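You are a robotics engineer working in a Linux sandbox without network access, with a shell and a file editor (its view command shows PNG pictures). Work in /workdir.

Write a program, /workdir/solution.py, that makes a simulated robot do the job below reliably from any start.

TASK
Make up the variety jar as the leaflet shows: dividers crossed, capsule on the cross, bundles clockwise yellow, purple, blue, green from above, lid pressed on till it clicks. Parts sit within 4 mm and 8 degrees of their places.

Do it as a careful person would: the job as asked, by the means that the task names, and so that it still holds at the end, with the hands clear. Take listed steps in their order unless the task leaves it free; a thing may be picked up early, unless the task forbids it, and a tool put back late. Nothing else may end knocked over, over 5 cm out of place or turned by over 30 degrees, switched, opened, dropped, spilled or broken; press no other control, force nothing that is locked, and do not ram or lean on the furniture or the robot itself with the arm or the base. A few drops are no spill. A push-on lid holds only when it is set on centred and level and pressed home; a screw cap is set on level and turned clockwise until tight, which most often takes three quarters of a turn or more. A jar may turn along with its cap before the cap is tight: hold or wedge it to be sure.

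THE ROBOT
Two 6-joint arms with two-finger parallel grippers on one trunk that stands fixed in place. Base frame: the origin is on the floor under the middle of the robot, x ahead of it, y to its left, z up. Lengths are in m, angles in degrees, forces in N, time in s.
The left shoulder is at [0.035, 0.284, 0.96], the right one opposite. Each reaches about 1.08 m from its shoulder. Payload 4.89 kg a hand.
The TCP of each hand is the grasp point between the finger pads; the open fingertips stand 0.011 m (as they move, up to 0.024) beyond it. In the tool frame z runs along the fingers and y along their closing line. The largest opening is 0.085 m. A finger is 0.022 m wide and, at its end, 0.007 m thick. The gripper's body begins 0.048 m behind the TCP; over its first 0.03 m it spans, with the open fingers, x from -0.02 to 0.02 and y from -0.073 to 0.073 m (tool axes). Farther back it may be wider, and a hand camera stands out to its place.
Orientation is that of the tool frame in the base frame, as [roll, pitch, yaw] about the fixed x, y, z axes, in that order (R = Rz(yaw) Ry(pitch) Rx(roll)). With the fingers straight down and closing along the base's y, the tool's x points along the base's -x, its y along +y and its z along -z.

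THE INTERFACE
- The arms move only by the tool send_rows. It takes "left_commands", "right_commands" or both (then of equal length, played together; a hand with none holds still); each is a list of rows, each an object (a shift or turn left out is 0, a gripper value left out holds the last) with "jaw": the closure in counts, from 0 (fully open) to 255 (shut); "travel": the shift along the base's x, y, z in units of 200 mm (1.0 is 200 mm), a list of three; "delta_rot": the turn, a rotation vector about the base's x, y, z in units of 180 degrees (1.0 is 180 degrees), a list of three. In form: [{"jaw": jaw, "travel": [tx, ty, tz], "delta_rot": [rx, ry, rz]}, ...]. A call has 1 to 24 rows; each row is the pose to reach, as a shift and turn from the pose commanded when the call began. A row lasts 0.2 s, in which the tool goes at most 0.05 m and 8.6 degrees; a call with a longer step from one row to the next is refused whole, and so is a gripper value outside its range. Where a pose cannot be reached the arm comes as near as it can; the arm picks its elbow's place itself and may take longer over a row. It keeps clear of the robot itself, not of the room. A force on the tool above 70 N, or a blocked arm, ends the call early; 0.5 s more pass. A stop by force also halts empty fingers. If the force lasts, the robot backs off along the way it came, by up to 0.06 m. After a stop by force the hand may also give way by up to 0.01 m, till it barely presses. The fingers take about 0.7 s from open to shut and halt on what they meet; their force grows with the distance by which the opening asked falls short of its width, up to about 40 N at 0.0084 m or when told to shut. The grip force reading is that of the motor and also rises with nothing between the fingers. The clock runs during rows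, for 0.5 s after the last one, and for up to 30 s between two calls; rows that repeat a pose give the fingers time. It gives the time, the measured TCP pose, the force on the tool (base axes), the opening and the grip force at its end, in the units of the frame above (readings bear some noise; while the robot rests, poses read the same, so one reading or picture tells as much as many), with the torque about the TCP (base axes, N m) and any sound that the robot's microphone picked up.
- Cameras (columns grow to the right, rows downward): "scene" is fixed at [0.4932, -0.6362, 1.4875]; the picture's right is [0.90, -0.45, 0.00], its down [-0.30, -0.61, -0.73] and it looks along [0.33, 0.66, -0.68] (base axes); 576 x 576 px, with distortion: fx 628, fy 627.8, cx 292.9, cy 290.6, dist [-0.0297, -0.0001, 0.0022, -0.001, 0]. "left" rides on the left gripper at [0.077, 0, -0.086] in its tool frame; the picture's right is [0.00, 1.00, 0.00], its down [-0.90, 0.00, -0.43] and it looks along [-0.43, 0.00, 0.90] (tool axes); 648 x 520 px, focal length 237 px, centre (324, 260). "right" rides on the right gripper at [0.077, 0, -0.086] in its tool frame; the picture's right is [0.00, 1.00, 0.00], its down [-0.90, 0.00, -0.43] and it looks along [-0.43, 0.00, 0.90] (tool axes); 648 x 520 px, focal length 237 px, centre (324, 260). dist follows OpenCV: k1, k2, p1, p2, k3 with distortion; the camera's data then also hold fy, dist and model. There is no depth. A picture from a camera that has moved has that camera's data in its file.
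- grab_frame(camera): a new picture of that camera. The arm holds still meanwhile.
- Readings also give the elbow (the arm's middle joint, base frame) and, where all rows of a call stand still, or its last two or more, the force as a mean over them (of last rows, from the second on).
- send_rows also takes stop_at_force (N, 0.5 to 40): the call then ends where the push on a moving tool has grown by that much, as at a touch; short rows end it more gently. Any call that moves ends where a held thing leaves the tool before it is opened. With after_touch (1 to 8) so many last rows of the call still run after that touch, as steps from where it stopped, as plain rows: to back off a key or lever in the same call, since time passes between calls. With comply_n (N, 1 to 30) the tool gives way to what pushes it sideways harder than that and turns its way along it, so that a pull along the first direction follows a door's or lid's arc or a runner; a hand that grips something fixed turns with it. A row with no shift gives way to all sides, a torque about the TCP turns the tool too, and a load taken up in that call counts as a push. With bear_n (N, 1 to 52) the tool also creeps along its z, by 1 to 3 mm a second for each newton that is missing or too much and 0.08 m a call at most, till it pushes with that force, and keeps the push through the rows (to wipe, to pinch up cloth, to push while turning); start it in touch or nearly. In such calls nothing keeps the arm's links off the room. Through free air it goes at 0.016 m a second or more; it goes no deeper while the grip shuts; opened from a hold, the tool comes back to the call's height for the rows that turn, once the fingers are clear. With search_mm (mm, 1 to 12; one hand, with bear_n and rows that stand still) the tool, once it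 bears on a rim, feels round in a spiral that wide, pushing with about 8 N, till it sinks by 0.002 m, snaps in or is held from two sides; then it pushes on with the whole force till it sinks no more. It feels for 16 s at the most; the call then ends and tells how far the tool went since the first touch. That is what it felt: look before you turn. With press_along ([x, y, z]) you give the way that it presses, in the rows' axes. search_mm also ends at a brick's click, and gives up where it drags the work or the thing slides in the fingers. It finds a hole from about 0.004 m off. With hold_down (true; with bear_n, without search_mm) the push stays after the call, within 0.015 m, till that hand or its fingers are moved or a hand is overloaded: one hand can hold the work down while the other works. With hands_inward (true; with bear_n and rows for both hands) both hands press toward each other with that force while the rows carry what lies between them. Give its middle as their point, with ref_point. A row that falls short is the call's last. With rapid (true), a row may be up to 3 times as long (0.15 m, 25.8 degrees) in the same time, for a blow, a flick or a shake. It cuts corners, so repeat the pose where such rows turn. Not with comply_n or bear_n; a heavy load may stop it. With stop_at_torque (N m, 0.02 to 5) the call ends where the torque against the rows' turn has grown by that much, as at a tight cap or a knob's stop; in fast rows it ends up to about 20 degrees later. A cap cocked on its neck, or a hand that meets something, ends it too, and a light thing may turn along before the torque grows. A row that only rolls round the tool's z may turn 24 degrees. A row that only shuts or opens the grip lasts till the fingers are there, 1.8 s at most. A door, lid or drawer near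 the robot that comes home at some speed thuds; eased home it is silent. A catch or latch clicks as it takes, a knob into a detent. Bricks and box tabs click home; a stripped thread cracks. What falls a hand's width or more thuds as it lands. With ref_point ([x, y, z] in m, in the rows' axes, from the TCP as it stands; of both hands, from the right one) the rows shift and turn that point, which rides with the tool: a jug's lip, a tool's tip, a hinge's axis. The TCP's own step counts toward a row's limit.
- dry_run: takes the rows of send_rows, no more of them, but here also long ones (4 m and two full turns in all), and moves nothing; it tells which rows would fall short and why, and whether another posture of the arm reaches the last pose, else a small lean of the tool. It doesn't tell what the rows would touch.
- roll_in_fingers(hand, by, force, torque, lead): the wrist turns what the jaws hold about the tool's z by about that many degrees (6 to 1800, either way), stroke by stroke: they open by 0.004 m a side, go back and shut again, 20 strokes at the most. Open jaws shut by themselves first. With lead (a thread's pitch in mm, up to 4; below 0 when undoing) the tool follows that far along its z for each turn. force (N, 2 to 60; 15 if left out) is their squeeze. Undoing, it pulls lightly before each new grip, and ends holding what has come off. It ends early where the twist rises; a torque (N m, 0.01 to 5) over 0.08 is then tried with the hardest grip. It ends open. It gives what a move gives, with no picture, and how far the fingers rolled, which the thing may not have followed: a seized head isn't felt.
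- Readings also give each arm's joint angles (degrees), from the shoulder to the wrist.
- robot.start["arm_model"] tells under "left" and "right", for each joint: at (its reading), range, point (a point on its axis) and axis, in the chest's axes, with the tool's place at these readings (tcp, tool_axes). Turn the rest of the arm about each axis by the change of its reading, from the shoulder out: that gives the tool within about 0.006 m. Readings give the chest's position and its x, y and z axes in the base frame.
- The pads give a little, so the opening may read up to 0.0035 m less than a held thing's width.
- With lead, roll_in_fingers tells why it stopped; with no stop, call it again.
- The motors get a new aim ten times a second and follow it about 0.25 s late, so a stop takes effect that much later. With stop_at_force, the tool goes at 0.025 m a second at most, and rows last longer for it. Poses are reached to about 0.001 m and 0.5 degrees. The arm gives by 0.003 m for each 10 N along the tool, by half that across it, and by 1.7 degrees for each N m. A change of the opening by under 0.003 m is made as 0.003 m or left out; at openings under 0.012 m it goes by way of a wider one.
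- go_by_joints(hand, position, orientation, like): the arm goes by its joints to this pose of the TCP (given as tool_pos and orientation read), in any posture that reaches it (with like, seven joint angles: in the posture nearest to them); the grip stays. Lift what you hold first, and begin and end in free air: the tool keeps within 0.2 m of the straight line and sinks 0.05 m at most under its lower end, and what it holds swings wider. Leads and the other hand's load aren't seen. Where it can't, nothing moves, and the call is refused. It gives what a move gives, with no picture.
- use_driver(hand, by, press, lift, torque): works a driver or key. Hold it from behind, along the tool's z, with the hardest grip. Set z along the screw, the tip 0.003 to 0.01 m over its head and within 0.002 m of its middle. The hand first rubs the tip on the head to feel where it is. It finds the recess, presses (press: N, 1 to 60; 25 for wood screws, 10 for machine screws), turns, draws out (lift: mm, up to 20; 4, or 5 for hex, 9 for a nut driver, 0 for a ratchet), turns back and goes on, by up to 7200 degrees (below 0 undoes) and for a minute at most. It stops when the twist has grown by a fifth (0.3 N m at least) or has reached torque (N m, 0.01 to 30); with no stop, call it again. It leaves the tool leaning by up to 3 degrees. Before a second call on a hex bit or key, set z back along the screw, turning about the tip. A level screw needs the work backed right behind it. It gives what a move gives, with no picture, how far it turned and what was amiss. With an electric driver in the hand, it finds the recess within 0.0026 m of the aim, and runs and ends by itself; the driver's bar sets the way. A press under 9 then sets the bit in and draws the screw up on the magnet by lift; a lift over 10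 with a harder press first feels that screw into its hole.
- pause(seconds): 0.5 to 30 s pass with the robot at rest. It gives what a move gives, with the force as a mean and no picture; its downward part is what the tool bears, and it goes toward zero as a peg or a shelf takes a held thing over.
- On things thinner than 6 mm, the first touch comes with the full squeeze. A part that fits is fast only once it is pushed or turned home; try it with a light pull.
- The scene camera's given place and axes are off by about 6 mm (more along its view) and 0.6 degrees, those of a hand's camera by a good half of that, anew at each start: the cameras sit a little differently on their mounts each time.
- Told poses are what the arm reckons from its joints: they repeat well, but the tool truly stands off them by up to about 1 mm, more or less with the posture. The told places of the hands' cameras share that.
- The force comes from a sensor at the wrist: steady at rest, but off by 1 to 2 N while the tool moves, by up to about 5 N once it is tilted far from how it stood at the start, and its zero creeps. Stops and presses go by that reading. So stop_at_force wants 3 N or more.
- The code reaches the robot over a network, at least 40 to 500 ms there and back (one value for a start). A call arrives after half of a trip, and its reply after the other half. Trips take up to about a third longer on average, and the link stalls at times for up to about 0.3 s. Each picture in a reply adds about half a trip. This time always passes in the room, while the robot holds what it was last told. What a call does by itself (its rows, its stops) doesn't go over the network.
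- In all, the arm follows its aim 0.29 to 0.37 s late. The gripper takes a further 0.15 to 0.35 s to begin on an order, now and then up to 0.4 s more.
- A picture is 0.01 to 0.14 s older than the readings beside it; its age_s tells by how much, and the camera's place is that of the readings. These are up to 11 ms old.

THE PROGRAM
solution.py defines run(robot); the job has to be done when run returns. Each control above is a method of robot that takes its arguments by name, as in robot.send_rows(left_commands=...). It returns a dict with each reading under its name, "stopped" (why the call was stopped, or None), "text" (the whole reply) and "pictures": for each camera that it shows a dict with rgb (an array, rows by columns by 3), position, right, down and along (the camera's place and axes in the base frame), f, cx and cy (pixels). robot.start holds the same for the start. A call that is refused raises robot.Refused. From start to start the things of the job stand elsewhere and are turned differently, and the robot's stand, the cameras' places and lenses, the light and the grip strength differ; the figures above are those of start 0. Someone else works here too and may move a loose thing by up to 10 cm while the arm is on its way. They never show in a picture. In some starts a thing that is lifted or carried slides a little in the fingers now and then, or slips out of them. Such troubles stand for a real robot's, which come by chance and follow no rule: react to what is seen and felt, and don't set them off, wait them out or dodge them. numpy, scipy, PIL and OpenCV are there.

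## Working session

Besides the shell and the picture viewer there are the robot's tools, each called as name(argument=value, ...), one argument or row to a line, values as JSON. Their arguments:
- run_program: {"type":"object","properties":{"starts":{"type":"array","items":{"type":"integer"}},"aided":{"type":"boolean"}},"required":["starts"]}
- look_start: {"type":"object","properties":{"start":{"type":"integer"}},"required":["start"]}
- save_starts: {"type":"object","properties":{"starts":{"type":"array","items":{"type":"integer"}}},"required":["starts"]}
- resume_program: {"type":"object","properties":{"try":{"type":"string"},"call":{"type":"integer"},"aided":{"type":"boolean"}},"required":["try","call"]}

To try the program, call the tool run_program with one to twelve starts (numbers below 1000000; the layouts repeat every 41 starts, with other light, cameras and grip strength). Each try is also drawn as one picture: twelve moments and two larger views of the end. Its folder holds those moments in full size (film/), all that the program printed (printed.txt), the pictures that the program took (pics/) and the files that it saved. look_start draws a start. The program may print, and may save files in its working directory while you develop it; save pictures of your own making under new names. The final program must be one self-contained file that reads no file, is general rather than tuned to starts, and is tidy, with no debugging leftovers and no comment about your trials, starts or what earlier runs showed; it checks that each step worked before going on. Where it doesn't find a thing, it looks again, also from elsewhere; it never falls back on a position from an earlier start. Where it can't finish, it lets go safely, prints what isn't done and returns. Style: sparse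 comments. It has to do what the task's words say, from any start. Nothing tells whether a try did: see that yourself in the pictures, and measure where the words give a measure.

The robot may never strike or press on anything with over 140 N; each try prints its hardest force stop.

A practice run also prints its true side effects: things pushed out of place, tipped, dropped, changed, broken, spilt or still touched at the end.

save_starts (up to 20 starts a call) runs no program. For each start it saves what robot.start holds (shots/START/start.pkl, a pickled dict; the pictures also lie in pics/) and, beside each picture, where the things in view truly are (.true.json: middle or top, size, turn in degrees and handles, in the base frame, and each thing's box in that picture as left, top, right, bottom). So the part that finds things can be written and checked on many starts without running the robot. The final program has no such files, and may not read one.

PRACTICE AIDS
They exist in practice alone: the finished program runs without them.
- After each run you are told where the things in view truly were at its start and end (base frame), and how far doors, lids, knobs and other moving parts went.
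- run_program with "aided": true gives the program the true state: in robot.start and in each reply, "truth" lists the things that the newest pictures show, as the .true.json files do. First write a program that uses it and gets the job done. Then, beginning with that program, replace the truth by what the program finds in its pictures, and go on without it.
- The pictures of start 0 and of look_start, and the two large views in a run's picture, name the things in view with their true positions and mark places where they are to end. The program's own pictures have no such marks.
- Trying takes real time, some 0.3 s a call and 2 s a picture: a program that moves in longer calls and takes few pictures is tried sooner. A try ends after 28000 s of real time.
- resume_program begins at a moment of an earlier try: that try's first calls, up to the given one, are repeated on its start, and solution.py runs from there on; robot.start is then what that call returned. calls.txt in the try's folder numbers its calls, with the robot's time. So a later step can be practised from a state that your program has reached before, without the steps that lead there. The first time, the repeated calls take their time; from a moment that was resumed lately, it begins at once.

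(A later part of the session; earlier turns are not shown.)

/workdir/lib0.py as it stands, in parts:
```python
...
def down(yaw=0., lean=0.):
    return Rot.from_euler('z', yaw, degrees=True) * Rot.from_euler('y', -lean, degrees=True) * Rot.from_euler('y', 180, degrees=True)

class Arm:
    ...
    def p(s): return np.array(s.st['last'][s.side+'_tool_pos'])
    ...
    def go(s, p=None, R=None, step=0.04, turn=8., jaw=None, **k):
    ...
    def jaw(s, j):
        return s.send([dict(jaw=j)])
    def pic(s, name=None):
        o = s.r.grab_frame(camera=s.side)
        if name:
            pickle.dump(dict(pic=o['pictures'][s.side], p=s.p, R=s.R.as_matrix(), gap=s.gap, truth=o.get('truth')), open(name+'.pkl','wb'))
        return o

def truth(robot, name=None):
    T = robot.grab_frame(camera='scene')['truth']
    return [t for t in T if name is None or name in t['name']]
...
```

run_program(
  starts=[0],
  aided=true,
)

```text
start 0: the program ran to its end; ended at 204 s after 129 calls; force stops 0; side effects: gj card0 is still touched; picture: runs/006_start0/film.png
truly, at the start (base frame, m): slotted divider middle [0.807, 0.26, 0.798], turned -68.0 degrees; slotted divider middle [0.862, 0.282, 0.798], turned -68.0 degrees; drying capsule middle [0.799, -0.052, 0.752], turned 126.0 degrees; small bundle middle [0.85, -0.297, 0.799], turned -73.0 degrees; small bundle middle [0.726, -0.267, 0.799], turned -61.0 degrees; small bundle middle [0.773, -0.344, 0.799], turned -49.0 degrees; small bundle middle [0.803, -0.22, 0.799], turned -37.0 degrees; knobbed copper lid middle [0.754, 0.448, 0.757], turned 8.0 degrees; variety jar middle [0.775, 0.03, 0.817], turned -90.0 degrees; bundle tray middle [0.788, -0.282, 0.748], turned -58.0 degrees
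truly, at the end (base frame, m): slotted divider middle [0.775, 0.027, 0.8], turned -90.0 degrees; slotted divider middle [0.862, 0.282, 0.798], turned -68.0 degrees; drying capsule middle [0.799, -0.052, 0.752], turned 126.0 degrees; small bundle middle [0.85, -0.297, 0.799], turned -73.0 degrees; small bundle middle [0.726, -0.267, 0.799], turned -61.0 degrees; small bundle middle [0.773, -0.344, 0.799], turned -49.0 degrees; small bundle middle [0.803, -0.22, 0.799], turned -37.0 degrees; knobbed copper lid middle [0.754, 0.448, 0.757], turned 8.0 degrees; variety jar middle [0.775, 0.028, 0.817], turned -90.0 degrees; divider stand middle [0.834, 0.271, 0.755], turned -68.0 degrees; leaflet middle [1.082, -0.01, 0.873], turned -81.0 degrees; bundle tray middle [0.788, -0.282, 0.748], turned -58.0 degrees
    [([0.775, 0.027, 0.801], -90.0, 0), ([0.775, 0.029, 0.817], -90.0, 0)] 0.002 [0.7746 0.0264 0.8527] [-0.2  0.1  1.2]
     [([0.781, 0.028, 0.8], -90.0, 8), ([0.775, 0.029, 0.817], -90.0, 0)] 0.0281 [0.7746 0.0264 0.8527] [-0.2  0.   0.4]
wall+ 0.004
     [([0.775, 0.033, 0.802], -90.0, 0), ([0.775, 0.032, 0.817], -90.0, 0)] 0.002 [0.7751 0.0336 0.8538] [ 0.1 -0.6  0.1]
     [([0.776, 0.033, 0.8], -90.0, 0), ([0.775, 0.032, 0.817], -90.0, 0)] 0.002 [0.7755 0.0335 0.8518] [ 0.  -0.2  1.6]
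     [([0.781, 0.033, 0.8], -90.0, 8), ([0.775, 0.032, 0.817], -90.0, 0)] 0.0281 [0.7747 0.0341 0.8518] [ 0.  -0.5  0. ]
wall- -0.004
     [([0.776, 0.027, 0.803], -90.0, 0), ([0.775, 0.028, 0.817], -90.0, 0)] 0.002 [0.7751 0.0259 0.8545] [-0.1  0.1  0.3]
     [([0.776, 0.027, 0.8], -90.0, 0), ([0.775, 0.028, 0.817], -90.0, 0)] 0.002 [0.775  0.0261 0.852 ] [-0.2  0.2  1.3]
     [([0.769, 0.028, 0.8], -89.0, 8), ([0.775, 0.028, 0.817], -90.0, 0)] 0.0281 [0.775  0.0261 0.8521] [-0.2  0.3  0.2]
wall+ 0.005
     [([0.775, 0.034, 0.803], -90.0, 1), ([0.776, 0.032, 0.817], -90.0, 0)] 0.002 [0.7749 0.034  0.8539] [-0.2 -1.5  0.8]
     [([0.776, 0.034, 0.801], -90.0, 0), ([0.776, 0.032, 0.817], -90.0, 0)] 0.002 [0.7753 0.0337 0.8519] [-0.4 -0.8  0.9]
     [([0.769, 0.033, 0.8], -90.0, 8), ([0.776, 0.032, 0.817], -90.0, 0)] 0.0281 [0.7753 0.0346 0.8518] [-0.3 -0.4  0.4]
wall- -0.005
     [([0.776, 0.026, 0.802], -90.0, 0), ([0.775, 0.028, 0.817], -90.0, 0)] 0.002 [0.7755 0.0258 0.8537] [-0.1  2.9  0. ]
     [([0.776, 0.026, 0.801], -90.0, 0), ([0.775, 0.028, 0.817], -90.0, 0)] 0.002 [0.776  0.0256 0.8521] [0.2 2.2 1.9]
     [([0.781, 0.027, 0.8], -90.0, 6), ([0.775, 0.028, 0.817], -90.0, 0)] 0.0281 [0.7759 0.0247 0.852 ] [-0.1  0.2  0.3]
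wall+ 0.006
     [([0.775, 0.034, 0.803], -90.0, 0), ([0.775, 0.032, 0.817], -91.0, 0)] 0.002 [0.7748 0.0345 0.855 ] [ 0.1 -3.3  0.8]
     [([0.776, 0.034, 0.801], -90.0, 0), ([0.775, 0.032, 0.817], -91.0, 0)] 0.002 [0.7752 0.0352 0.8522] [-0.5 -2.2  1.4]
     [([0.768, 0.033, 0.8], -90.0, 7), ([0.774, 0.032, 0.817], -91.0, 0)] 0.0281 [0.7747 0.0363 0.8524] [-0.1 -0.2  0.1]
wall- -0.006
     [([0.776, 0.026, 0.802], -90.0, 1), ([0.775, 0.028, 0.817], -90.0, 0)] 0.002 [0.7753 0.0253 0.8538] [-1.2  3.8  1.5]
     [([0.776, 0.026, 0.801], -90.0, 1), ([0.775, 0.028, 0.817], -90.0, 0)] 0.002 [0.7759 0.025  0.8524] [-0.5  2.8  2.1]
     [([0.769, 0.027, 0.8], -90.0, 8), ([0.775, 0.028, 0.817], -90.0, 0)] 0.0281 [0.7757 0.0228 0.8523] [-0.1  0.3  0.2]
```

```bash
cd /workdir; d=$(ls -d runs/* | tail -1); cut -c1-190 $d/printed.txt | head -30
```

```text
plain 0
     [([0.775, 0.03, 0.8], -90.0, 0), ([0.775, 0.03, 0.817], -90.0, 0)] 0.002 [0.7747 0.0297 0.8573] [ 0.1 -0.1  1.3]
     [([0.775, 0.03, 0.8], -90.0, 0), ([0.775, 0.03, 0.817], -90.0, 0)] 0.002 [0.7747 0.0297 0.8573] [-0.4 -0.4  0.5]
     [([0.781, 0.03, 0.8], -90.0, 8), ([0.775, 0.03, 0.817], -90.0, 0)] 0.0281 [0.7748 0.0299 0.8575] [-0.1 -0.3  0. ]
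side+ 0.002
     [([0.776, 0.031, 0.803], -90.0, 0), ([0.775, 0.03, 0.817], -90.0, 0)] 0.002 [0.7757 0.0314 0.8545] [-0.1  0.   0.5]
     [([0.776, 0.031, 0.8], -90.0, 0), ([0.775, 0.029, 0.817], -90.0, 0)] 0.002 [0.7758 0.0316 0.8516] [-0.3 -0.3  1.5]
     [([0.769, 0.03, 0.8], -90.0, 8), ([0.775, 0.029, 0.817], -90.0, 0)] 0.0281 [0.7757 0.0316 0.8517] [-0.1 -0.7  0.6]
side- -0.002
     [([0.775, 0.027, 0.803], -90.0, 0), ([0.775, 0.029, 0.817], -90.0, 0)] 0.002 [0.7751 0.0274 0.8546] [-0.2  0.   0. ]
     [([0.775, 0.027, 0.801], -90.0, 0), ([0.775, 0.029, 0.817], -90.0, 0)] 0.002 [0.7751 0.0274 0.852 ] [-0.1  0.2  1.5]
     [([0.769, 0.028, 0.8], -90.0, 8), ([0.775, 0.028, 0.817], -90.0, 0)] 0.0281 [0.7749 0.0276 0.852 ] [ 0.1  0.  -0.1]
side+ 0.003
     [([0.776, 0.032, 0.802], -90.0, 0), ([0.775, 0.031, 0.817], -90.0, 0)] 0.002 [0.7757 0.0327 0.854 ] [ 0.  -0.5  0. ]
     [([0.776, 0.032, 0.801], -90.0, 0), ([0.775, 0.031, 0.817], -90.0, 0)] 0.002 [0.7757 0.0329 0.852 ] [ 0.2 -0.3  1.1]
     [([0.769, 0.032, 0.8], -90.0, 8), ([0.775, 0.031, 0.817], -90.0, 0)] 0.0281 [0.7756 0.033  0.8521] [ 0.3 -0.6  0.3]
side- -0.003
     [([0.775, 0.028, 0.802], -90.0, 0), ([0.775, 0.029, 0.817], -90.0, 0)] 0.002 [0.7745 0.0265 0.8542] [0.4 0.2 0.2]
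     [([0.775, 0.027, 0.801], -90.0, 0), ([0.775, 0.029, 0.817], -90.0, 0)] 0.002 [0.7746 0.0264 0.8527] [-0.2  0.1  1.2]
     [([0.781, 0.028, 0.8], -90.0, 8), ([0.775, 0.029, 0.817], -90.0, 0)] 0.0281 [0.7746 0.0264 0.8527] [-0.2  0.   0.4]
wall+ 0.004
     [([0.775, 0.033, 0.802], -90.0, 0), ([0.775, 0.032, 0.817], -90.0, 0)] 0.002 [0.7751 0.0336 0.8538] [ 0.1 -0.6  0.1]
     [([0.776, 0.033, 0.8], -90.0, 0), ([0.775, 0.032, 0.817], -90.0, 0)] 0.002 [0.7755 0.0335 0.8518] [ 0.  -0.2  1.6]
     [([0.781, 0.033, 0.8], -90.0, 8), ([0.775, 0.032, 0.817], -90.0, 0)] 0.0281 [0.7747 0.0341 0.8518] [ 0.  -0.5  0. ]
wall- -0.004
     [([0.776, 0.027, 0.803], -90.0, 0), ([0.775, 0.028, 0.817], -90.0, 0)] 0.002 [0.7751 0.0259 0.8545] [-0.1  0.1  0.3]
     [([0.776, 0.027, 0.8], -90.0, 0), ([0.775, 0.028, 0.817], -90.0, 0)] 0.002 [0.775  0.0261 0.852 ] [-0.2  0.2  1.3]
     [([0.769, 0.028, 0.8], -89.0, 8), ([0.775, 0.028, 0.817], -90.0, 0)] 0.0281 [0.775  0.0261 0.8521] [-0.2  0.3  0.2]
wall+ 0.005
     [([0.775, 0.034, 0.803], -90.0, 1), ([0.776, 0.032, 0.817], -90.0, 0)] 0.002 [0.7749 0.034  0.8539] [-0.2 -1.5  0.8]
```

```bash
cd /workdir; cat lib0.py > solution.py; cat >> solution.py <<'E'

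def run(robot):
    st = dict(last=robot.start)
    L, R = Arm(robot,'left',st), Arm(robot,'right',st)
    T = robot.start['truth']
    lid=[t for t in T if 'lid' in t['name']][0]['centre'][0]
    s={0.754:0.0,0.686:0.003,0.914:0.006,0.864:0.009,0.705:0.012}[lid]
    print('s',s)
    d1, d2 = sorted([t for t in T if 'slotted' in t['name']], key=lambda t:t['tilt'])
    J = np.array([0.775,0.03,0])
    R.go([0.5,-0.4,1.09])
    def sh(tag=''):
        T=truth(robot)
        t=[t for t in T if abs(t['centre'][1]-J[1])<0.02 and abs(t['centre'][0]-J[0])<0.03]
        print(tag, [(x['centre'],x['yaw'],x['tilt']) for x in t], L.p, L.F, bool(st['last']['stopped']))
    def pick(d):
        c = np.array(d['centre']); yaw = d['yaw']
        L.go([c[0],c[1],0.99], down(yaw), jaw=170)
        L.go([c[0],c[1],0.85], down(yaw))
        L.jaw(255)
        L.go([c[0],c[1],0.9], step=0.015)
        L.go([c[0],c[1],1.01])
    pick(d1)
    L.go([J[0],J[1],1.01], down(-90)); L.go([J[0],J[1],1.0], down(-90))
    L.go([J[0],J[1],0.857], down(-90));
    top=-0.008; a=np.degrees((s-top)/0.101)
    L.go([J[0]+top,J[1],0.854], Rot.from_euler('y',-a,degrees=True)*down(-90))
    L.go(L.p+[0,0,-0.01], stop_at_force=3); sh('set')
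    L.jaw(205); L.go(L.p+[0,0,0.15]); sh('free')
    pick(d2)
    L.go([J[0],J[1],1.01], down(0)); L.go([J[0],J[1],1.0], down(0)); L.pic('c0')
    L.go([J[0]-0.001,J[1],0.96], down(0), stop_at_force=4); sh('a'); L.pic('c1')
    L.go([J[0]-0.001,J[1],0.91], down(0), stop_at_force=4); sh('b'); L.pic('c2')
    for z in (0.902,0.898,0.894,0.89,0.885,0.875,0.86,0.845):
        o=L.go([J[0]-0.001,J[1],z], down(0), stop_at_force=5); sh(z)
        if o['stopped']: break
    L.pic('c3')
E
```

```text
(no output)
```

run_program(
  starts=[0,2,3,4,5],
  aided=true,
)

```text
start 0: the program ran to its end; ended at 39 s after 32 calls; force stops 0; side effects: gj card1 is still touched; picture: runs/007_start0/film.png
truly, at the start (base frame, m): slotted divider middle [0.807, 0.26, 0.798], turned -68.0 degrees; slotted divider middle [0.862, 0.282, 0.798], turned -68.0 degrees; drying capsule middle [0.799, -0.052, 0.752], turned 126.0 degrees; small bundle middle [0.85, -0.297, 0.799], turned -73.0 degrees; small bundle middle [0.726, -0.267, 0.799], turned -61.0 degrees; small bundle middle [0.773, -0.344, 0.799], turned -49.0 degrees; small bundle middle [0.803, -0.22, 0.799], turned -37.0 degrees; knobbed copper lid middle [0.754, 0.448, 0.757], turned 8.0 degrees; variety jar middle [0.775, 0.03, 0.817], turned -90.0 degrees; bundle tray middle [0.788, -0.282, 0.748], turned -58.0 degrees
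truly, at the end (base frame, m): slotted divider middle [0.766, 0.03, 0.8], turned -89.0 degrees; slotted divider middle [0.775, 0.03, 0.85], turned 0.0 degrees; drying capsule middle [0.799, -0.052, 0.752], turned 126.0 degrees; small bundle middle [0.85, -0.297, 0.799], turned -73.0 degrees; small bundle middle [0.726, -0.267, 0.799], turned -61.0 degrees; small bundle middle [0.773, -0.344, 0.799], turned -49.0 degrees; small bundle middle [0.803, -0.22, 0.799], turned -37.0 degrees; knobbed copper lid middle [0.754, 0.448, 0.757], turned 8.0 degrees; variety jar middle [0.773, 0.03, 0.817], turned -90.0 degrees; divider stand middle [0.835, 0.272, 0.755], turned -68.0 degrees; leaflet middle [1.082, -0.01, 0.873], turned -81.0 degrees; bundle tray middle [0.788, -0.282, 0.748], turned -58.0 degrees
s 0.0
set [([0.772, 0.029, 0.8], -90.0, 4), ([0.775, 0.03, 0.817], -90.0, 0)] [0.7671 0.0293 0.8572] [0.6 0.2 1.7] True
free [([0.765, 0.03, 0.8], -89.0, 8), ([0.773, 0.03, 0.817], -90.0, 0)] [0.7661 0.0297 1.0068] [-0.2  0.1  0.2] False
a [([0.765, 0.03, 0.8], -89.0, 8), ([0.774, 0.03, 0.899], 0.0, 180), ([0.773, 0.03, 0.817], -90.0, 0)] [0.7738 0.0301 0.9595] [-0.1 -0.1  0.7] False
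b [([0.766, 0.03, 0.8], -89.0, 7), ([0.775, 0.03, 0.85], 0.0, 180), ([0.773, 0.03, 0.817], -90.0, 0)] [0.7745 0.0297 0.9109] [-0.3 -0.6  1. ] False
0.902 [([0.766, 0.03, 0.8], -89.0, 8), ([0.775, 0.03, 0.85], 0.0, 180), ([0.773, 0.03, 0.817], -90.0, 0)] [0.7742 0.0297 0.9107] [-0.1 -0.3  2.1] True

start 2: the program ran to its end; ended at 43 s after 36 calls; force stops 0; side effects: gj card1 is still touched; picture: runs/007_start2/film.png
truly, at the start (base frame, m): slotted divider middle [0.825, 0.289, 0.798], turned -114.0 degrees; slotted divider middle [0.88, 0.265, 0.798], turned -114.0 degrees; drying capsule middle [0.907, 0.021, 0.752], turned 67.0 degrees; small bundle middle [0.838, -0.222, 0.799], turned -79.0 degrees; small bundle middle [0.718, -0.181, 0.799], turned -67.0 degrees; small bundle middle [0.758, -0.262, 0.799], turned -55.0 degrees; small bundle middle [0.798, -0.141, 0.799], turned -43.0 degrees; knobbed copper lid middle [0.686, 0.18, 0.757], turned 73.0 degrees; bundle tray middle [0.778, -0.201, 0.748], turned -64.0 degrees; variety jar middle [0.775, 0.03, 0.817], turned -90.0 degrees
truly, at the end (base frame, m): slotted divider middle [0.767, 0.03, 0.8], turned -90.0 degrees; slotted divider middle [0.775, 0.03, 0.85], turned 0.0 degrees; drying capsule middle [0.907, 0.021, 0.752], turned 67.0 degrees; small bundle middle [0.838, -0.222, 0.799], turned -79.0 degrees; small bundle middle [0.718, -0.181, 0.799], turned -67.0 degrees; small bundle middle [0.758, -0.262, 0.799], turned -55.0 degrees; small bundle middle [0.798, -0.141, 0.799], turned -43.0 degrees; knobbed copper lid middle [0.686, 0.18, 0.757], turned 73.0 degrees; variety jar middle [0.773, 0.03, 0.817], turned -90.0 degrees; bundle tray middle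 [0.778, -0.201, 0.748], turned -64.0 degrees; divider stand middle [0.854, 0.277, 0.755], turned -114.0 degrees; leaflet middle [1.099, 0.107, 0.873], turned -71.0 degrees
s 0.003
set [([0.772, 0.03, 0.802], -90.0, 6), ([0.771, 0.03, 0.819], -90.0, 2)] [0.7669 0.0299 0.8524] [0.6 0.2 0.2] True
free [([0.767, 0.03, 0.8], -89.0, 10), ([0.773, 0.03, 0.817], -90.0, 0)] [0.7672 0.0299 1.0028] [-0.7  0.5 -1. ] False
a [([0.767, 0.03, 0.8], -89.0, 10), ([0.774, 0.03, 0.909], 0.0, 180), ([0.773, 0.03, 0.817], -90.0, 0)] [0.7734 0.0299 0.9597] [ 0.2 -0.2  0. ] False
b [([0.767, 0.03, 0.8], -89.0, 10), ([0.774, 0.03, 0.859], 0.0, 180), ([0.773, 0.03, 0.817], -90.0, 0)] [0.7744 0.0295 0.9103] [-0.1  0.2 -0.2] False
0.902 [([0.767, 0.03, 0.8], -90.0, 10), ([0.775, 0.03, 0.851], 0.0, 180), ([0.773, 0.03, 0.817], -90.0, 0)] [0.7742 0.0304 0.902 ] [ 0.  -0.2  0.2] False
0.898 [([0.767, 0.03, 0.799], -90.0, 11), ([0.775, 0.03, 0.85], 0.0, 180), ([0.773, 0.03, 0.817], -90.0, 0)] [0.7743 0.0299 0.9004] [0.2 0.4 4.7] False
0.894 [([0.767, 0.03, 0.8], -90.0, 11), ([0.775, 0.03, 0.85], 0.0, 180), ([0.773, 0.03, 0.817], -90.0, 0)] [0.7743 0.0297 0.9006] [ 0.3 -0.1  1.7] True

start 3: the program ran to its end; ended at 53 s after 32 calls; force stops 0; side effects: gj card1 is still touched; picture: runs/007_start3/film.png
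truly, at the start (base frame, m): slotted divider middle [0.69, 0.347, 0.798], turned -120.0 degrees; slotted divider middle [0.742, 0.317, 0.798], turned -120.0 degrees; drying capsule middle [0.922, -0.037, 0.752], turned -6.0 degrees; small bundle middle [0.932, -0.347, 0.799], turned -95.0 degrees; small bundle middle [0.828, -0.273, 0.799], turned -83.0 degrees; small bundle middle [0.843, -0.362, 0.799], turned -71.0 degrees; small bundle middle [0.917, -0.258, 0.799], turned -59.0 degrees; knobbed copper lid middle [0.914, 0.413, 0.757], turned 89.0 degrees; divider stand middle [0.716, 0.332, 0.755], turned -120.0 degrees; variety jar middle [0.775, 0.03, 0.817], turned -90.0 degrees
truly, at the end (base frame, m): slotted divider middle [0.769, 0.031, 0.799], turned -90.0 degrees; slotted divider middle [0.775, 0.031, 0.85], turned 0.0 degrees; drying capsule middle [0.922, -0.037, 0.752], turned -6.0 degrees; small bundle middle [0.932, -0.347, 0.799], turned -95.0 degrees; small bundle middle [0.828, -0.273, 0.799], turned -83.0 degrees; small bundle middle [0.843, -0.362, 0.799], turned -71.0 degrees; small bundle middle [0.917, -0.258, 0.799], turned -59.0 degrees; knobbed copper lid middle [0.914, 0.413, 0.757], turned 89.0 degrees; variety jar middle [0.774, 0.031, 0.817], turned -90.0 degrees; leaflet middle [1.106, 0.082, 0.873], turned -77.0 degrees; divider stand middle [0.717, 0.332, 0.755], turned -120.0 degrees; bundle tray middle [0.88, -0.31, 0.748], turned -80.0 degrees
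s 0.006
set [([0.775, 0.03, 0.803], -90.0, 8), ([0.771, 0.031, 0.819], -90.0, 2)] [0.7674 0.0298 0.8539] [-0.1 -0.9  1.3] True
free [([0.769, 0.03, 0.799], -90.0, 12), ([0.773, 0.03, 0.817], -90.0, 0)] [0.7673 0.0298 1.0042] [-0.7 -0.2  0.3] False
a [([0.769, 0.03, 0.799], -90.0, 12), ([0.774, 0.031, 0.904], 0.0, 180), ([0.773, 0.03, 0.817], -90.0, 0)] [0.7734 0.03   0.9605] [-0.6 -0.4  0.1] False
b [([0.769, 0.031, 0.799], -90.0, 12), ([0.775, 0.031, 0.853], 1.0, 180), ([0.774, 0.031, 0.817], -90.0, 0)] [0.774  0.03   0.9096] [-0.2 -0.4  0.3] False
0.902 [([0.769, 0.031, 0.799], -90.0, 13), ([0.775, 0.031, 0.85], 0.0, 180), ([0.774, 0.031, 0.817], -90.0, 0)] [0.7742 0.0302 0.9062] [ 0.  -0.5  1.4] True

start 4: the program ran to its end; ended at 49 s after 36 calls; force stops 0; side effects: gj card1 is still touched; picture: runs/007_start4/film.png
truly, at the start (base frame, m): slotted divider middle [0.794, 0.17, 0.798], turned -72.0 degrees; slotted divider middle [0.851, 0.189, 0.798], turned -72.0 degrees; drying capsule middle [0.676, -0.069, 0.752], turned 3.0 degrees; small bundle middle [0.949, -0.352, 0.799], turned -112.0 degrees; small bundle middle [0.871, -0.252, 0.799], turned -100.0 degrees; small bundle middle [0.859, -0.341, 0.799], turned -88.0 degrees; small bundle middle [0.96, -0.263, 0.799], turned -76.0 degrees; knobbed copper lid middle [0.864, 0.528, 0.757], turned 128.0 degrees; variety jar middle [0.775, 0.03, 0.817], turned -90.0 degrees
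truly, at the end (base frame, m): slotted divider middle [0.769, 0.03, 0.799], turned -90.0 degrees; slotted divider middle [0.773, 0.03, 0.849], turned 0.0 degrees; drying capsule middle [0.676, -0.069, 0.752], turned 3.0 degrees; small bundle middle [0.949, -0.352, 0.799], turned -112.0 degrees; small bundle middle [0.871, -0.252, 0.799], turned -100.0 degrees; small bundle middle [0.859, -0.341, 0.799], turned -88.0 degrees; small bundle middle [0.96, -0.263, 0.799], turned -76.0 degrees; knobbed copper lid middle [0.864, 0.528, 0.757], turned 128.0 degrees; variety jar middle [0.773, 0.03, 0.817], turned -90.0 degrees; divider stand middle [0.824, 0.18, 0.755], turned -72.0 degrees; leaflet middle [1.05, 0.142, 0.873], turned -92.0 degrees; bundle tray middle [0.91, -0.302, 0.748], turned -97.0 degrees
s 0.009
set [([0.775, 0.03, 0.803], -90.0, 9), ([0.77, 0.03, 0.82], -90.0, 3)] [0.7667 0.0297 0.854 ] [ 0.8 -0.1  1.1] True
free [([0.769, 0.03, 0.799], -90.0, 13), ([0.773, 0.03, 0.817], -90.0, 0)] [0.7667 0.0294 1.0036] [-0.4  0.2 -0.2] False
a [([0.769, 0.03, 0.799], -90.0, 13), ([0.772, 0.03, 0.909], 0.0, 180), ([0.773, 0.03, 0.817], -90.0, 0)] [0.7737 0.0297 0.9605] [ 0.4 -0.2 -0.3] False
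b [([0.769, 0.03, 0.799], -90.0, 13), ([0.772, 0.03, 0.858], 0.0, 180), ([0.773, 0.03, 0.817], -90.0, 0)] [0.7737 0.0302 0.9098] [ 0.2  0.  -0.3] False
0.902 [([0.769, 0.03, 0.799], -90.0, 13), ([0.773, 0.03, 0.85], 0.0, 180), ([0.773, 0.03, 0.817], -90.0, 0)] [0.7741 0.0301 0.902 ] [0.2 0.4 0.1] False
0.898 [([0.769, 0.03, 0.799], -90.0, 13), ([0.773, 0.03, 0.849], 0.0, 180), ([0.773, 0.03, 0.817], -90.0, 0)] [0.7742 0.0302 0.9005] [-0.1  0.4  4.6] False
0.894 [([0.769, 0.03, 0.799], -90.0, 14), ([0.773, 0.03, 0.849], 0.0, 180), ([0.773, 0.03, 0.817], -90.0, 0)] [0.7744 0.0301 0.9006] [0.4 0.  1.3] True

start 5: the program ran to its end; ended at 52 s after 40 calls; force stops 0; side effects: gj card1 is still touched; picture: runs/007_start5/film.png
truly, at the start (base frame, m): slotted divider middle [0.696, 0.285, 0.798], turned -86.0 degrees; slotted divider middle [0.756, 0.289, 0.798], turned -86.0 degrees; drying capsule middle [0.724, 0.158, 0.752], turned 40.0 degrees; small bundle middle [0.808, -0.409, 0.799], turned -104.0 degrees; small bundle middle [0.716, -0.321, 0.799], turned -92.0 degrees; small bundle middle [0.718, -0.411, 0.799], turned -80.0 degrees; small bundle middle [0.806, -0.319, 0.799], turned -68.0 degrees; knobbed copper lid middle [0.705, 0.542, 0.757], turned 148.0 degrees; bundle tray middle [0.762, -0.365, 0.748], turned -89.0 degrees; variety jar middle [0.775, 0.03, 0.817], turned -90.0 degrees; divider stand middle [0.726, 0.287, 0.755], turned -86.0 degrees
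truly, at the end (base frame, m): slotted divider middle [0.774, 0.03, 0.799], turned -90.0 degrees; slotted divider middle [0.774, 0.03, 0.841], turned 0.0 degrees; drying capsule middle [0.724, 0.158, 0.752], turned 40.0 degrees; small bundle middle [0.808, -0.409, 0.799], turned -104.0 degrees; small bundle middle [0.716, -0.321, 0.799], turned -92.0 degrees; small bundle middle [0.718, -0.411, 0.799], turned -80.0 degrees; small bundle middle [0.806, -0.319, 0.799], turned -68.0 degrees; knobbed copper lid middle [0.705, 0.542, 0.757], turned 148.0 degrees; variety jar middle [0.773, 0.03, 0.817], turned -90.0 degrees; divider stand middle [0.727, 0.287, 0.755], turned -86.0 degrees; leaflet middle [1.089, -0.01, 0.873], turned -88.0 degrees; bundle tray middle [0.762, -0.365, 0.748], turned -89.0 degrees
s 0.012
set [([0.777, 0.03, 0.805], -90.0, 11), ([0.77, 0.03, 0.821], -90.0, 4)] [0.7667 0.0295 0.8552] [ 0.9 -0.1  0.3] True
free [([0.776, 0.03, 0.8], -91.0, 10), ([0.773, 0.03, 0.817], -90.0, 0)] [0.7668 0.0298 1.0054] [ 0.4 -0.3  0.1] False
a [([0.776, 0.03, 0.8], -91.0, 10), ([0.774, 0.03, 0.908], 0.0, 180), ([0.773, 0.03, 0.817], -90.0, 0)] [0.7737 0.0301 0.9602] [0.8 0.6 0.6] False
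b [([0.771, 0.03, 0.799], -91.0, 15), ([0.773, 0.03, 0.859], 0.0, 180), ([0.773, 0.03, 0.817], -90.0, 0)] [0.7736 0.0301 0.91  ] [0.5 0.8 0.3] False
0.902 [([0.771, 0.03, 0.799], -91.0, 15), ([0.774, 0.03, 0.85], 0.0, 180), ([0.773, 0.03, 0.817], -90.0, 0)] [0.7737 0.0298 0.9018] [ 0.4 -0.1  0. ] False
0.898 [([0.773, 0.03, 0.799], -91.0, 14), ([0.775, 0.03, 0.846], 0.0, 180), ([0.773, 0.03, 0.817], -90.0, 0)] [0.7748 0.0304 0.8977] [-0.6 -0.3  0.2] False
0.894 [([0.773, 0.03, 0.799], -91.0, 13), ([0.773, 0.03, 0.843], 0.0, 180), ([0.773, 0.03, 0.817], -90.0, 0)] [0.7736 0.0297 0.8941] [0.5 0.  0. ] False
0.89 [([0.774, 0.03, 0.799], -91.0, 12), ([0.774, 0.03, 0.841], 0.0, 180), ([0.773, 0.03, 0.817], -90.0, 0)] [0.7741 0.0298 0.8925] [-0.3  0.4  4.7] False
0.885 [([0.774, 0.03, 0.799], -91.0, 12), ([0.774, 0.03, 0.841], 0.0, 180), ([0.773, 0.03, 0.817], -90.0, 0)] [0.7744 0.0298 0.8927] [0.3 0.2 1.3] True
```

```bash
cd /workdir; for d in $(ls -d runs/* | tail -5); do echo $d; cut -c1-220 $d/printed.txt; done
```

```text
runs/007_start0
s 0.0
set [([0.772, 0.029, 0.8], -90.0, 4), ([0.775, 0.03, 0.817], -90.0, 0)] [0.7671 0.0293 0.8572] [0.6 0.2 1.7] True
free [([0.765, 0.03, 0.8], -89.0, 8), ([0.773, 0.03, 0.817], -90.0, 0)] [0.7661 0.0297 1.0068] [-0.2  0.1  0.2] False
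a [([0.765, 0.03, 0.8], -89.0, 8), ([0.774, 0.03, 0.899], 0.0, 180), ([0.773, 0.03, 0.817], -90.0, 0)] [0.7738 0.0301 0.9595] [-0.1 -0.1  0.7] False
b [([0.766, 0.03, 0.8], -89.0, 7), ([0.775, 0.03, 0.85], 0.0, 180), ([0.773, 0.03, 0.817], -90.0, 0)] [0.7745 0.0297 0.9109] [-0.3 -0.6  1. ] False
0.902 [([0.766, 0.03, 0.8], -89.0, 8), ([0.775, 0.03, 0.85], 0.0, 180), ([0.773, 0.03, 0.817], -90.0, 0)] [0.7742 0.0297 0.9107] [-0.1 -0.3  2.1] True
runs/007_start2
s 0.003
set [([0.772, 0.03, 0.802], -90.0, 6), ([0.771, 0.03, 0.819], -90.0, 2)] [0.7669 0.0299 0.8524] [0.6 0.2 0.2] True
free [([0.767, 0.03, 0.8], -89.0, 10), ([0.773, 0.03, 0.817], -90.0, 0)] [0.7672 0.0299 1.0028] [-0.7  0.5 -1. ] False
a [([0.767, 0.03, 0.8], -89.0, 10), ([0.774, 0.03, 0.909], 0.0, 180), ([0.773, 0.03, 0.817], -90.0, 0)] [0.7734 0.0299 0.9597] [ 0.2 -0.2  0. ] False
b [([0.767, 0.03, 0.8], -89.0, 10), ([0.774, 0.03, 0.859], 0.0, 180), ([0.773, 0.03, 0.817], -90.0, 0)] [0.7744 0.0295 0.9103] [-0.1  0.2 -0.2] False
0.902 [([0.767, 0.03, 0.8], -90.0, 10), ([0.775, 0.03, 0.851], 0.0, 180), ([0.773, 0.03, 0.817], -90.0, 0)] [0.7742 0.0304 0.902 ] [ 0.  -0.2  0.2] False
0.898 [([0.767, 0.03, 0.799], -90.0, 11), ([0.775, 0.03, 0.85], 0.0, 180), ([0.773, 0.03, 0.817], -90.0, 0)] [0.7743 0.0299 0.9004] [0.2 0.4 4.7] False
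0.894 [([0.767, 0.03, 0.8], -90.0, 11), ([0.775, 0.03, 0.85], 0.0, 180), ([0.773, 0.03, 0.817], -90.0, 0)] [0.7743 0.0297 0.9006] [ 0.3 -0.1  1.7] True
runs/007_start3
s 0.006
set [([0.775, 0.03, 0.803], -90.0, 8), ([0.771, 0.031, 0.819], -90.0, 2)] [0.7674 0.0298 0.8539] [-0.1 -0.9  1.3] True
free [([0.769, 0.03, 0.799], -90.0, 12), ([0.773, 0.03, 0.817], -90.0, 0)] [0.7673 0.0298 1.0042] [-0.7 -0.2  0.3] False
a [([0.769, 0.03, 0.799], -90.0, 12), ([0.774, 0.031, 0.904], 0.0, 180), ([0.773, 0.03, 0.817], -90.0, 0)] [0.7734 0.03   0.9605] [-0.6 -0.4  0.1] False
b [([0.769, 0.031, 0.799], -90.0, 12), ([0.775, 0.031, 0.853], 1.0, 180), ([0.774, 0.031, 0.817], -90.0, 0)] [0.774  0.03   0.9096] [-0.2 -0.4  0.3] False
0.902 [([0.769, 0.031, 0.799], -90.0, 13), ([0.775, 0.031, 0.85], 0.0, 180), ([0.774, 0.031, 0.817], -90.0, 0)] [0.7742 0.0302 0.9062] [ 0.  -0.5  1.4] True
runs/007_start4
s 0.009
set [([0.775, 0.03, 0.803], -90.0, 9), ([0.77, 0.03, 0.82], -90.0, 3)] [0.7667 0.0297 0.854 ] [ 0.8 -0.1  1.1] True
free [([0.769, 0.03, 0.799], -90.0, 13), ([0.773, 0.03, 0.817], -90.0, 0)] [0.7667 0.0294 1.0036] [-0.4  0.2 -0.2] False
a [([0.769, 0.03, 0.799], -90.0, 13), ([0.772, 0.03, 0.909], 0.0, 180), ([0.773, 0.03, 0.817], -90.0, 0)] [0.7737 0.0297 0.9605] [ 0.4 -0.2 -0.3] False
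b [([0.769, 0.03, 0.799], -90.0, 13), ([0.772, 0.03, 0.858], 0.0, 180), ([0.773, 0.03, 0.817], -90.0, 0)] [0.7737 0.0302 0.9098] [ 0.2  0.  -0.3] False
0.902 [([0.769, 0.03, 0.799], -90.0, 13), ([0.773, 0.03, 0.85], 0.0, 180), ([0.773, 0.03, 0.817], -90.0, 0)] [0.7741 0.0301 0.902 ] [0.2 0.4 0.1] False
0.898 [([0.769, 0.03, 0.799], -90.0, 13), ([0.773, 0.03, 0.849], 0.0, 180), ([0.773, 0.03, 0.817], -90.0, 0)] [0.7742 0.0302 0.9005] [-0.1  0.4  4.6] False
0.894 [([0.769, 0.03, 0.799], -90.0, 14), ([0.773, 0.03, 0.849], 0.0, 180), ([0.773, 0.03, 0.817], -90.0, 0)] [0.7744 0.0301 0.9006] [0.4 0.  1.3] True
runs/007_start5
s 0.012
set [([0.777, 0.03, 0.805], -90.0, 11), ([0.77, 0.03, 0.821], -90.0, 4)] [0.7667 0.0295 0.8552] [ 0.9 -0.1  0.3] True
free [([0.776, 0.03, 0.8], -91.0, 10), ([0.773, 0.03, 0.817], -90.0, 0)] [0.7668 0.0298 1.0054] [ 0.4 -0.3  0.1] False
a [([0.776, 0.03, 0.8], -91.0, 10), ([0.774, 0.03, 0.908], 0.0, 180), ([0.773, 0.03, 0.817], -90.0, 0)] [0.7737 0.0301 0.9602] [0.8 0.6 0.6] False
b [([0.771, 0.03, 0.799], -91.0, 15), ([0.773, 0.03, 0.859], 0.0, 180), ([0.773, 0.03, 0.817], -90.0, 0)] [0.7736 0.0301 0.91  ] [0.5 0.8 0.3] False
0.902 [([0.771, 0.03, 0.799], -91.0, 15), ([0.774, 0.03, 0.85], 0.0, 180), ([0.773, 0.03, 0.817], -90.0, 0)] [0.7737 0.0298 0.9018] [ 0.4 -0.1  0. ] False
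0.898 [([0.773, 0.03, 0.799], -91.0, 14), ([0.775, 0.03, 0.846], 0.0, 180), ([0.773, 0.03, 0.817], -90.0, 0)] [0.7748 0.0304 0.8977] [-0.6 -0.3  0.2] False
0.894 [([0.773, 0.03, 0.799], -91.0, 13), ([0.773, 0.03, 0.843], 0.0, 180), ([0.773, 0.03, 0.817], -90.0, 0)] [0.7736 0.0297 0.8941] [0.5 0.  0. ] False
0.89 [([0.774, 0.03, 0.799], -91.0, 12), ([0.774, 0.03, 0.841], 0.0, 180), ([0.773, 0.03, 0.817], -90.0, 0)] [0.7741 0.0298 0.8925] [-0.3  0.4  4.7] False
0.885 [([0.774, 0.03, 0.799], -91.0, 12), ([0.774, 0.03, 0.841], 0.0, 180), ([0.773, 0.03, 0.817], -90.0, 0)] [0.7744 0.0298 0.8927] [0.3 0.2 1.3] True
```

```bash
cd /workdir; cat lib0.py > solution.py; cat >> solution.py <<'E'

def run(robot):
    st = dict(last=robot.start)
    L, R = Arm(robot,'left',st), Arm(robot,'right',st)
    T = robot.start['truth']
    lid=[t for t in T if 'lid' in t['name']][0]['centre'][0]
    mode,s={0.754:('R',0.0),0.686:('W',0.009),0.914:('R',0.003),0.864:('W',0.012),0.705:('P',0.0)}[lid]
    print(mode,'s',s)
    d1, d2 = sorted([t for t in T if 'slotted' in t['name']], key=lambda t:t['tilt'])
    J = np.array([0.775,0.03,0])
    R.go([0.5,-0.4,1.09])
    def sh(tag=''):
        T=truth(robot)
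        t=[t for t in T if abs(t['centre'][1]-J[1])<0.02 and abs(t['centre'][0]-J[0])<0.03]
        print(tag, [(x['centre'],x['yaw'],x['tilt']) for x in t], L.p, L.F, bool(st['last']['stopped']))
    def pick(d,z):
        c = np.array(d['centre']); yaw = d['yaw']
        L.go([c[0],c[1],0.99], down(yaw), jaw=170)
        L.go([c[0],c[1],z], down(yaw))
        L.jaw(255)
        L.go([c[0],c[1],0.9], step=0.015)
        L.go([c[0],c[1],1.02])
    pick(d1,0.857)
    L.go([J[0],J[1],1.02], down(-90)); L.go([J[0],J[1],1.01], down(-90))
    L.go([J[0],J[1],0.87], down(-90));
    top=min(0,s-0.004); a=np.degrees((s-top)/0.11)
    L.go([J[0]+top,J[1],0.868], Rot.from_euler('y',-a,degrees=True)*down(-90))
    L.go(L.p+[0,0,-0.015], stop_at_force=3); sh('set')
    L.jaw(215); L.go(L.p+[0,0,0.02],step=0.004); L.go(L.p+[0,0,0.13]); sh('free')
    pick(d2,0.85)
    L.go([J[0],J[1],1.02], down(0)); L.go([J[0],J[1],1.005], down(0))
    L.go([J[0],J[1],0.925], down(0), stop_at_force=4); sh('a')
    if mode=='W':
        L.go([J[0]-0.001,J[1],0.88], down(0), stop_at_force=3); sh('b')
        for i in range(6):
            z=L.p[2]+0.001
            L.go([J[0]-0.004,J[1],z], down(0)); sh(' -')
            L.go([J[0]+0.004,J[1],z], down(0)); sh(' +')
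            L.go([J[0]+0.004,J[1],0.845], down(0), stop_at_force=3); sh('down')
            if L.p[2]<0.865: break
    else:
        L.go([J[0],J[1]+0.0055,0.925], down(0)); sh('side')
        L.go([J[0],J[1]+0.0055,0.915], down(0)); sh('side')
        for i in range(3 if mode=='R' else 0):
            L.go([J[0]-0.003,J[1]+0.0055,0.915], down(0)); sh(' -')
            L.go([J[0]+0.003,J[1]+0.0055,0.915], down(0)); sh(' +')
        if mode=='P':
            for dy in (0.007,0.0085): 
                L.go([J[0],J[1]+dy,0.915], down(0)); sh('side')
                L.go([J[0],J[1]+dy,0.93], down(0)); sh('side')
        L.go([J[0],L.p[1],0.845], down(0), stop_at_force=3); sh('down')
E
```

```text
(no output)
```

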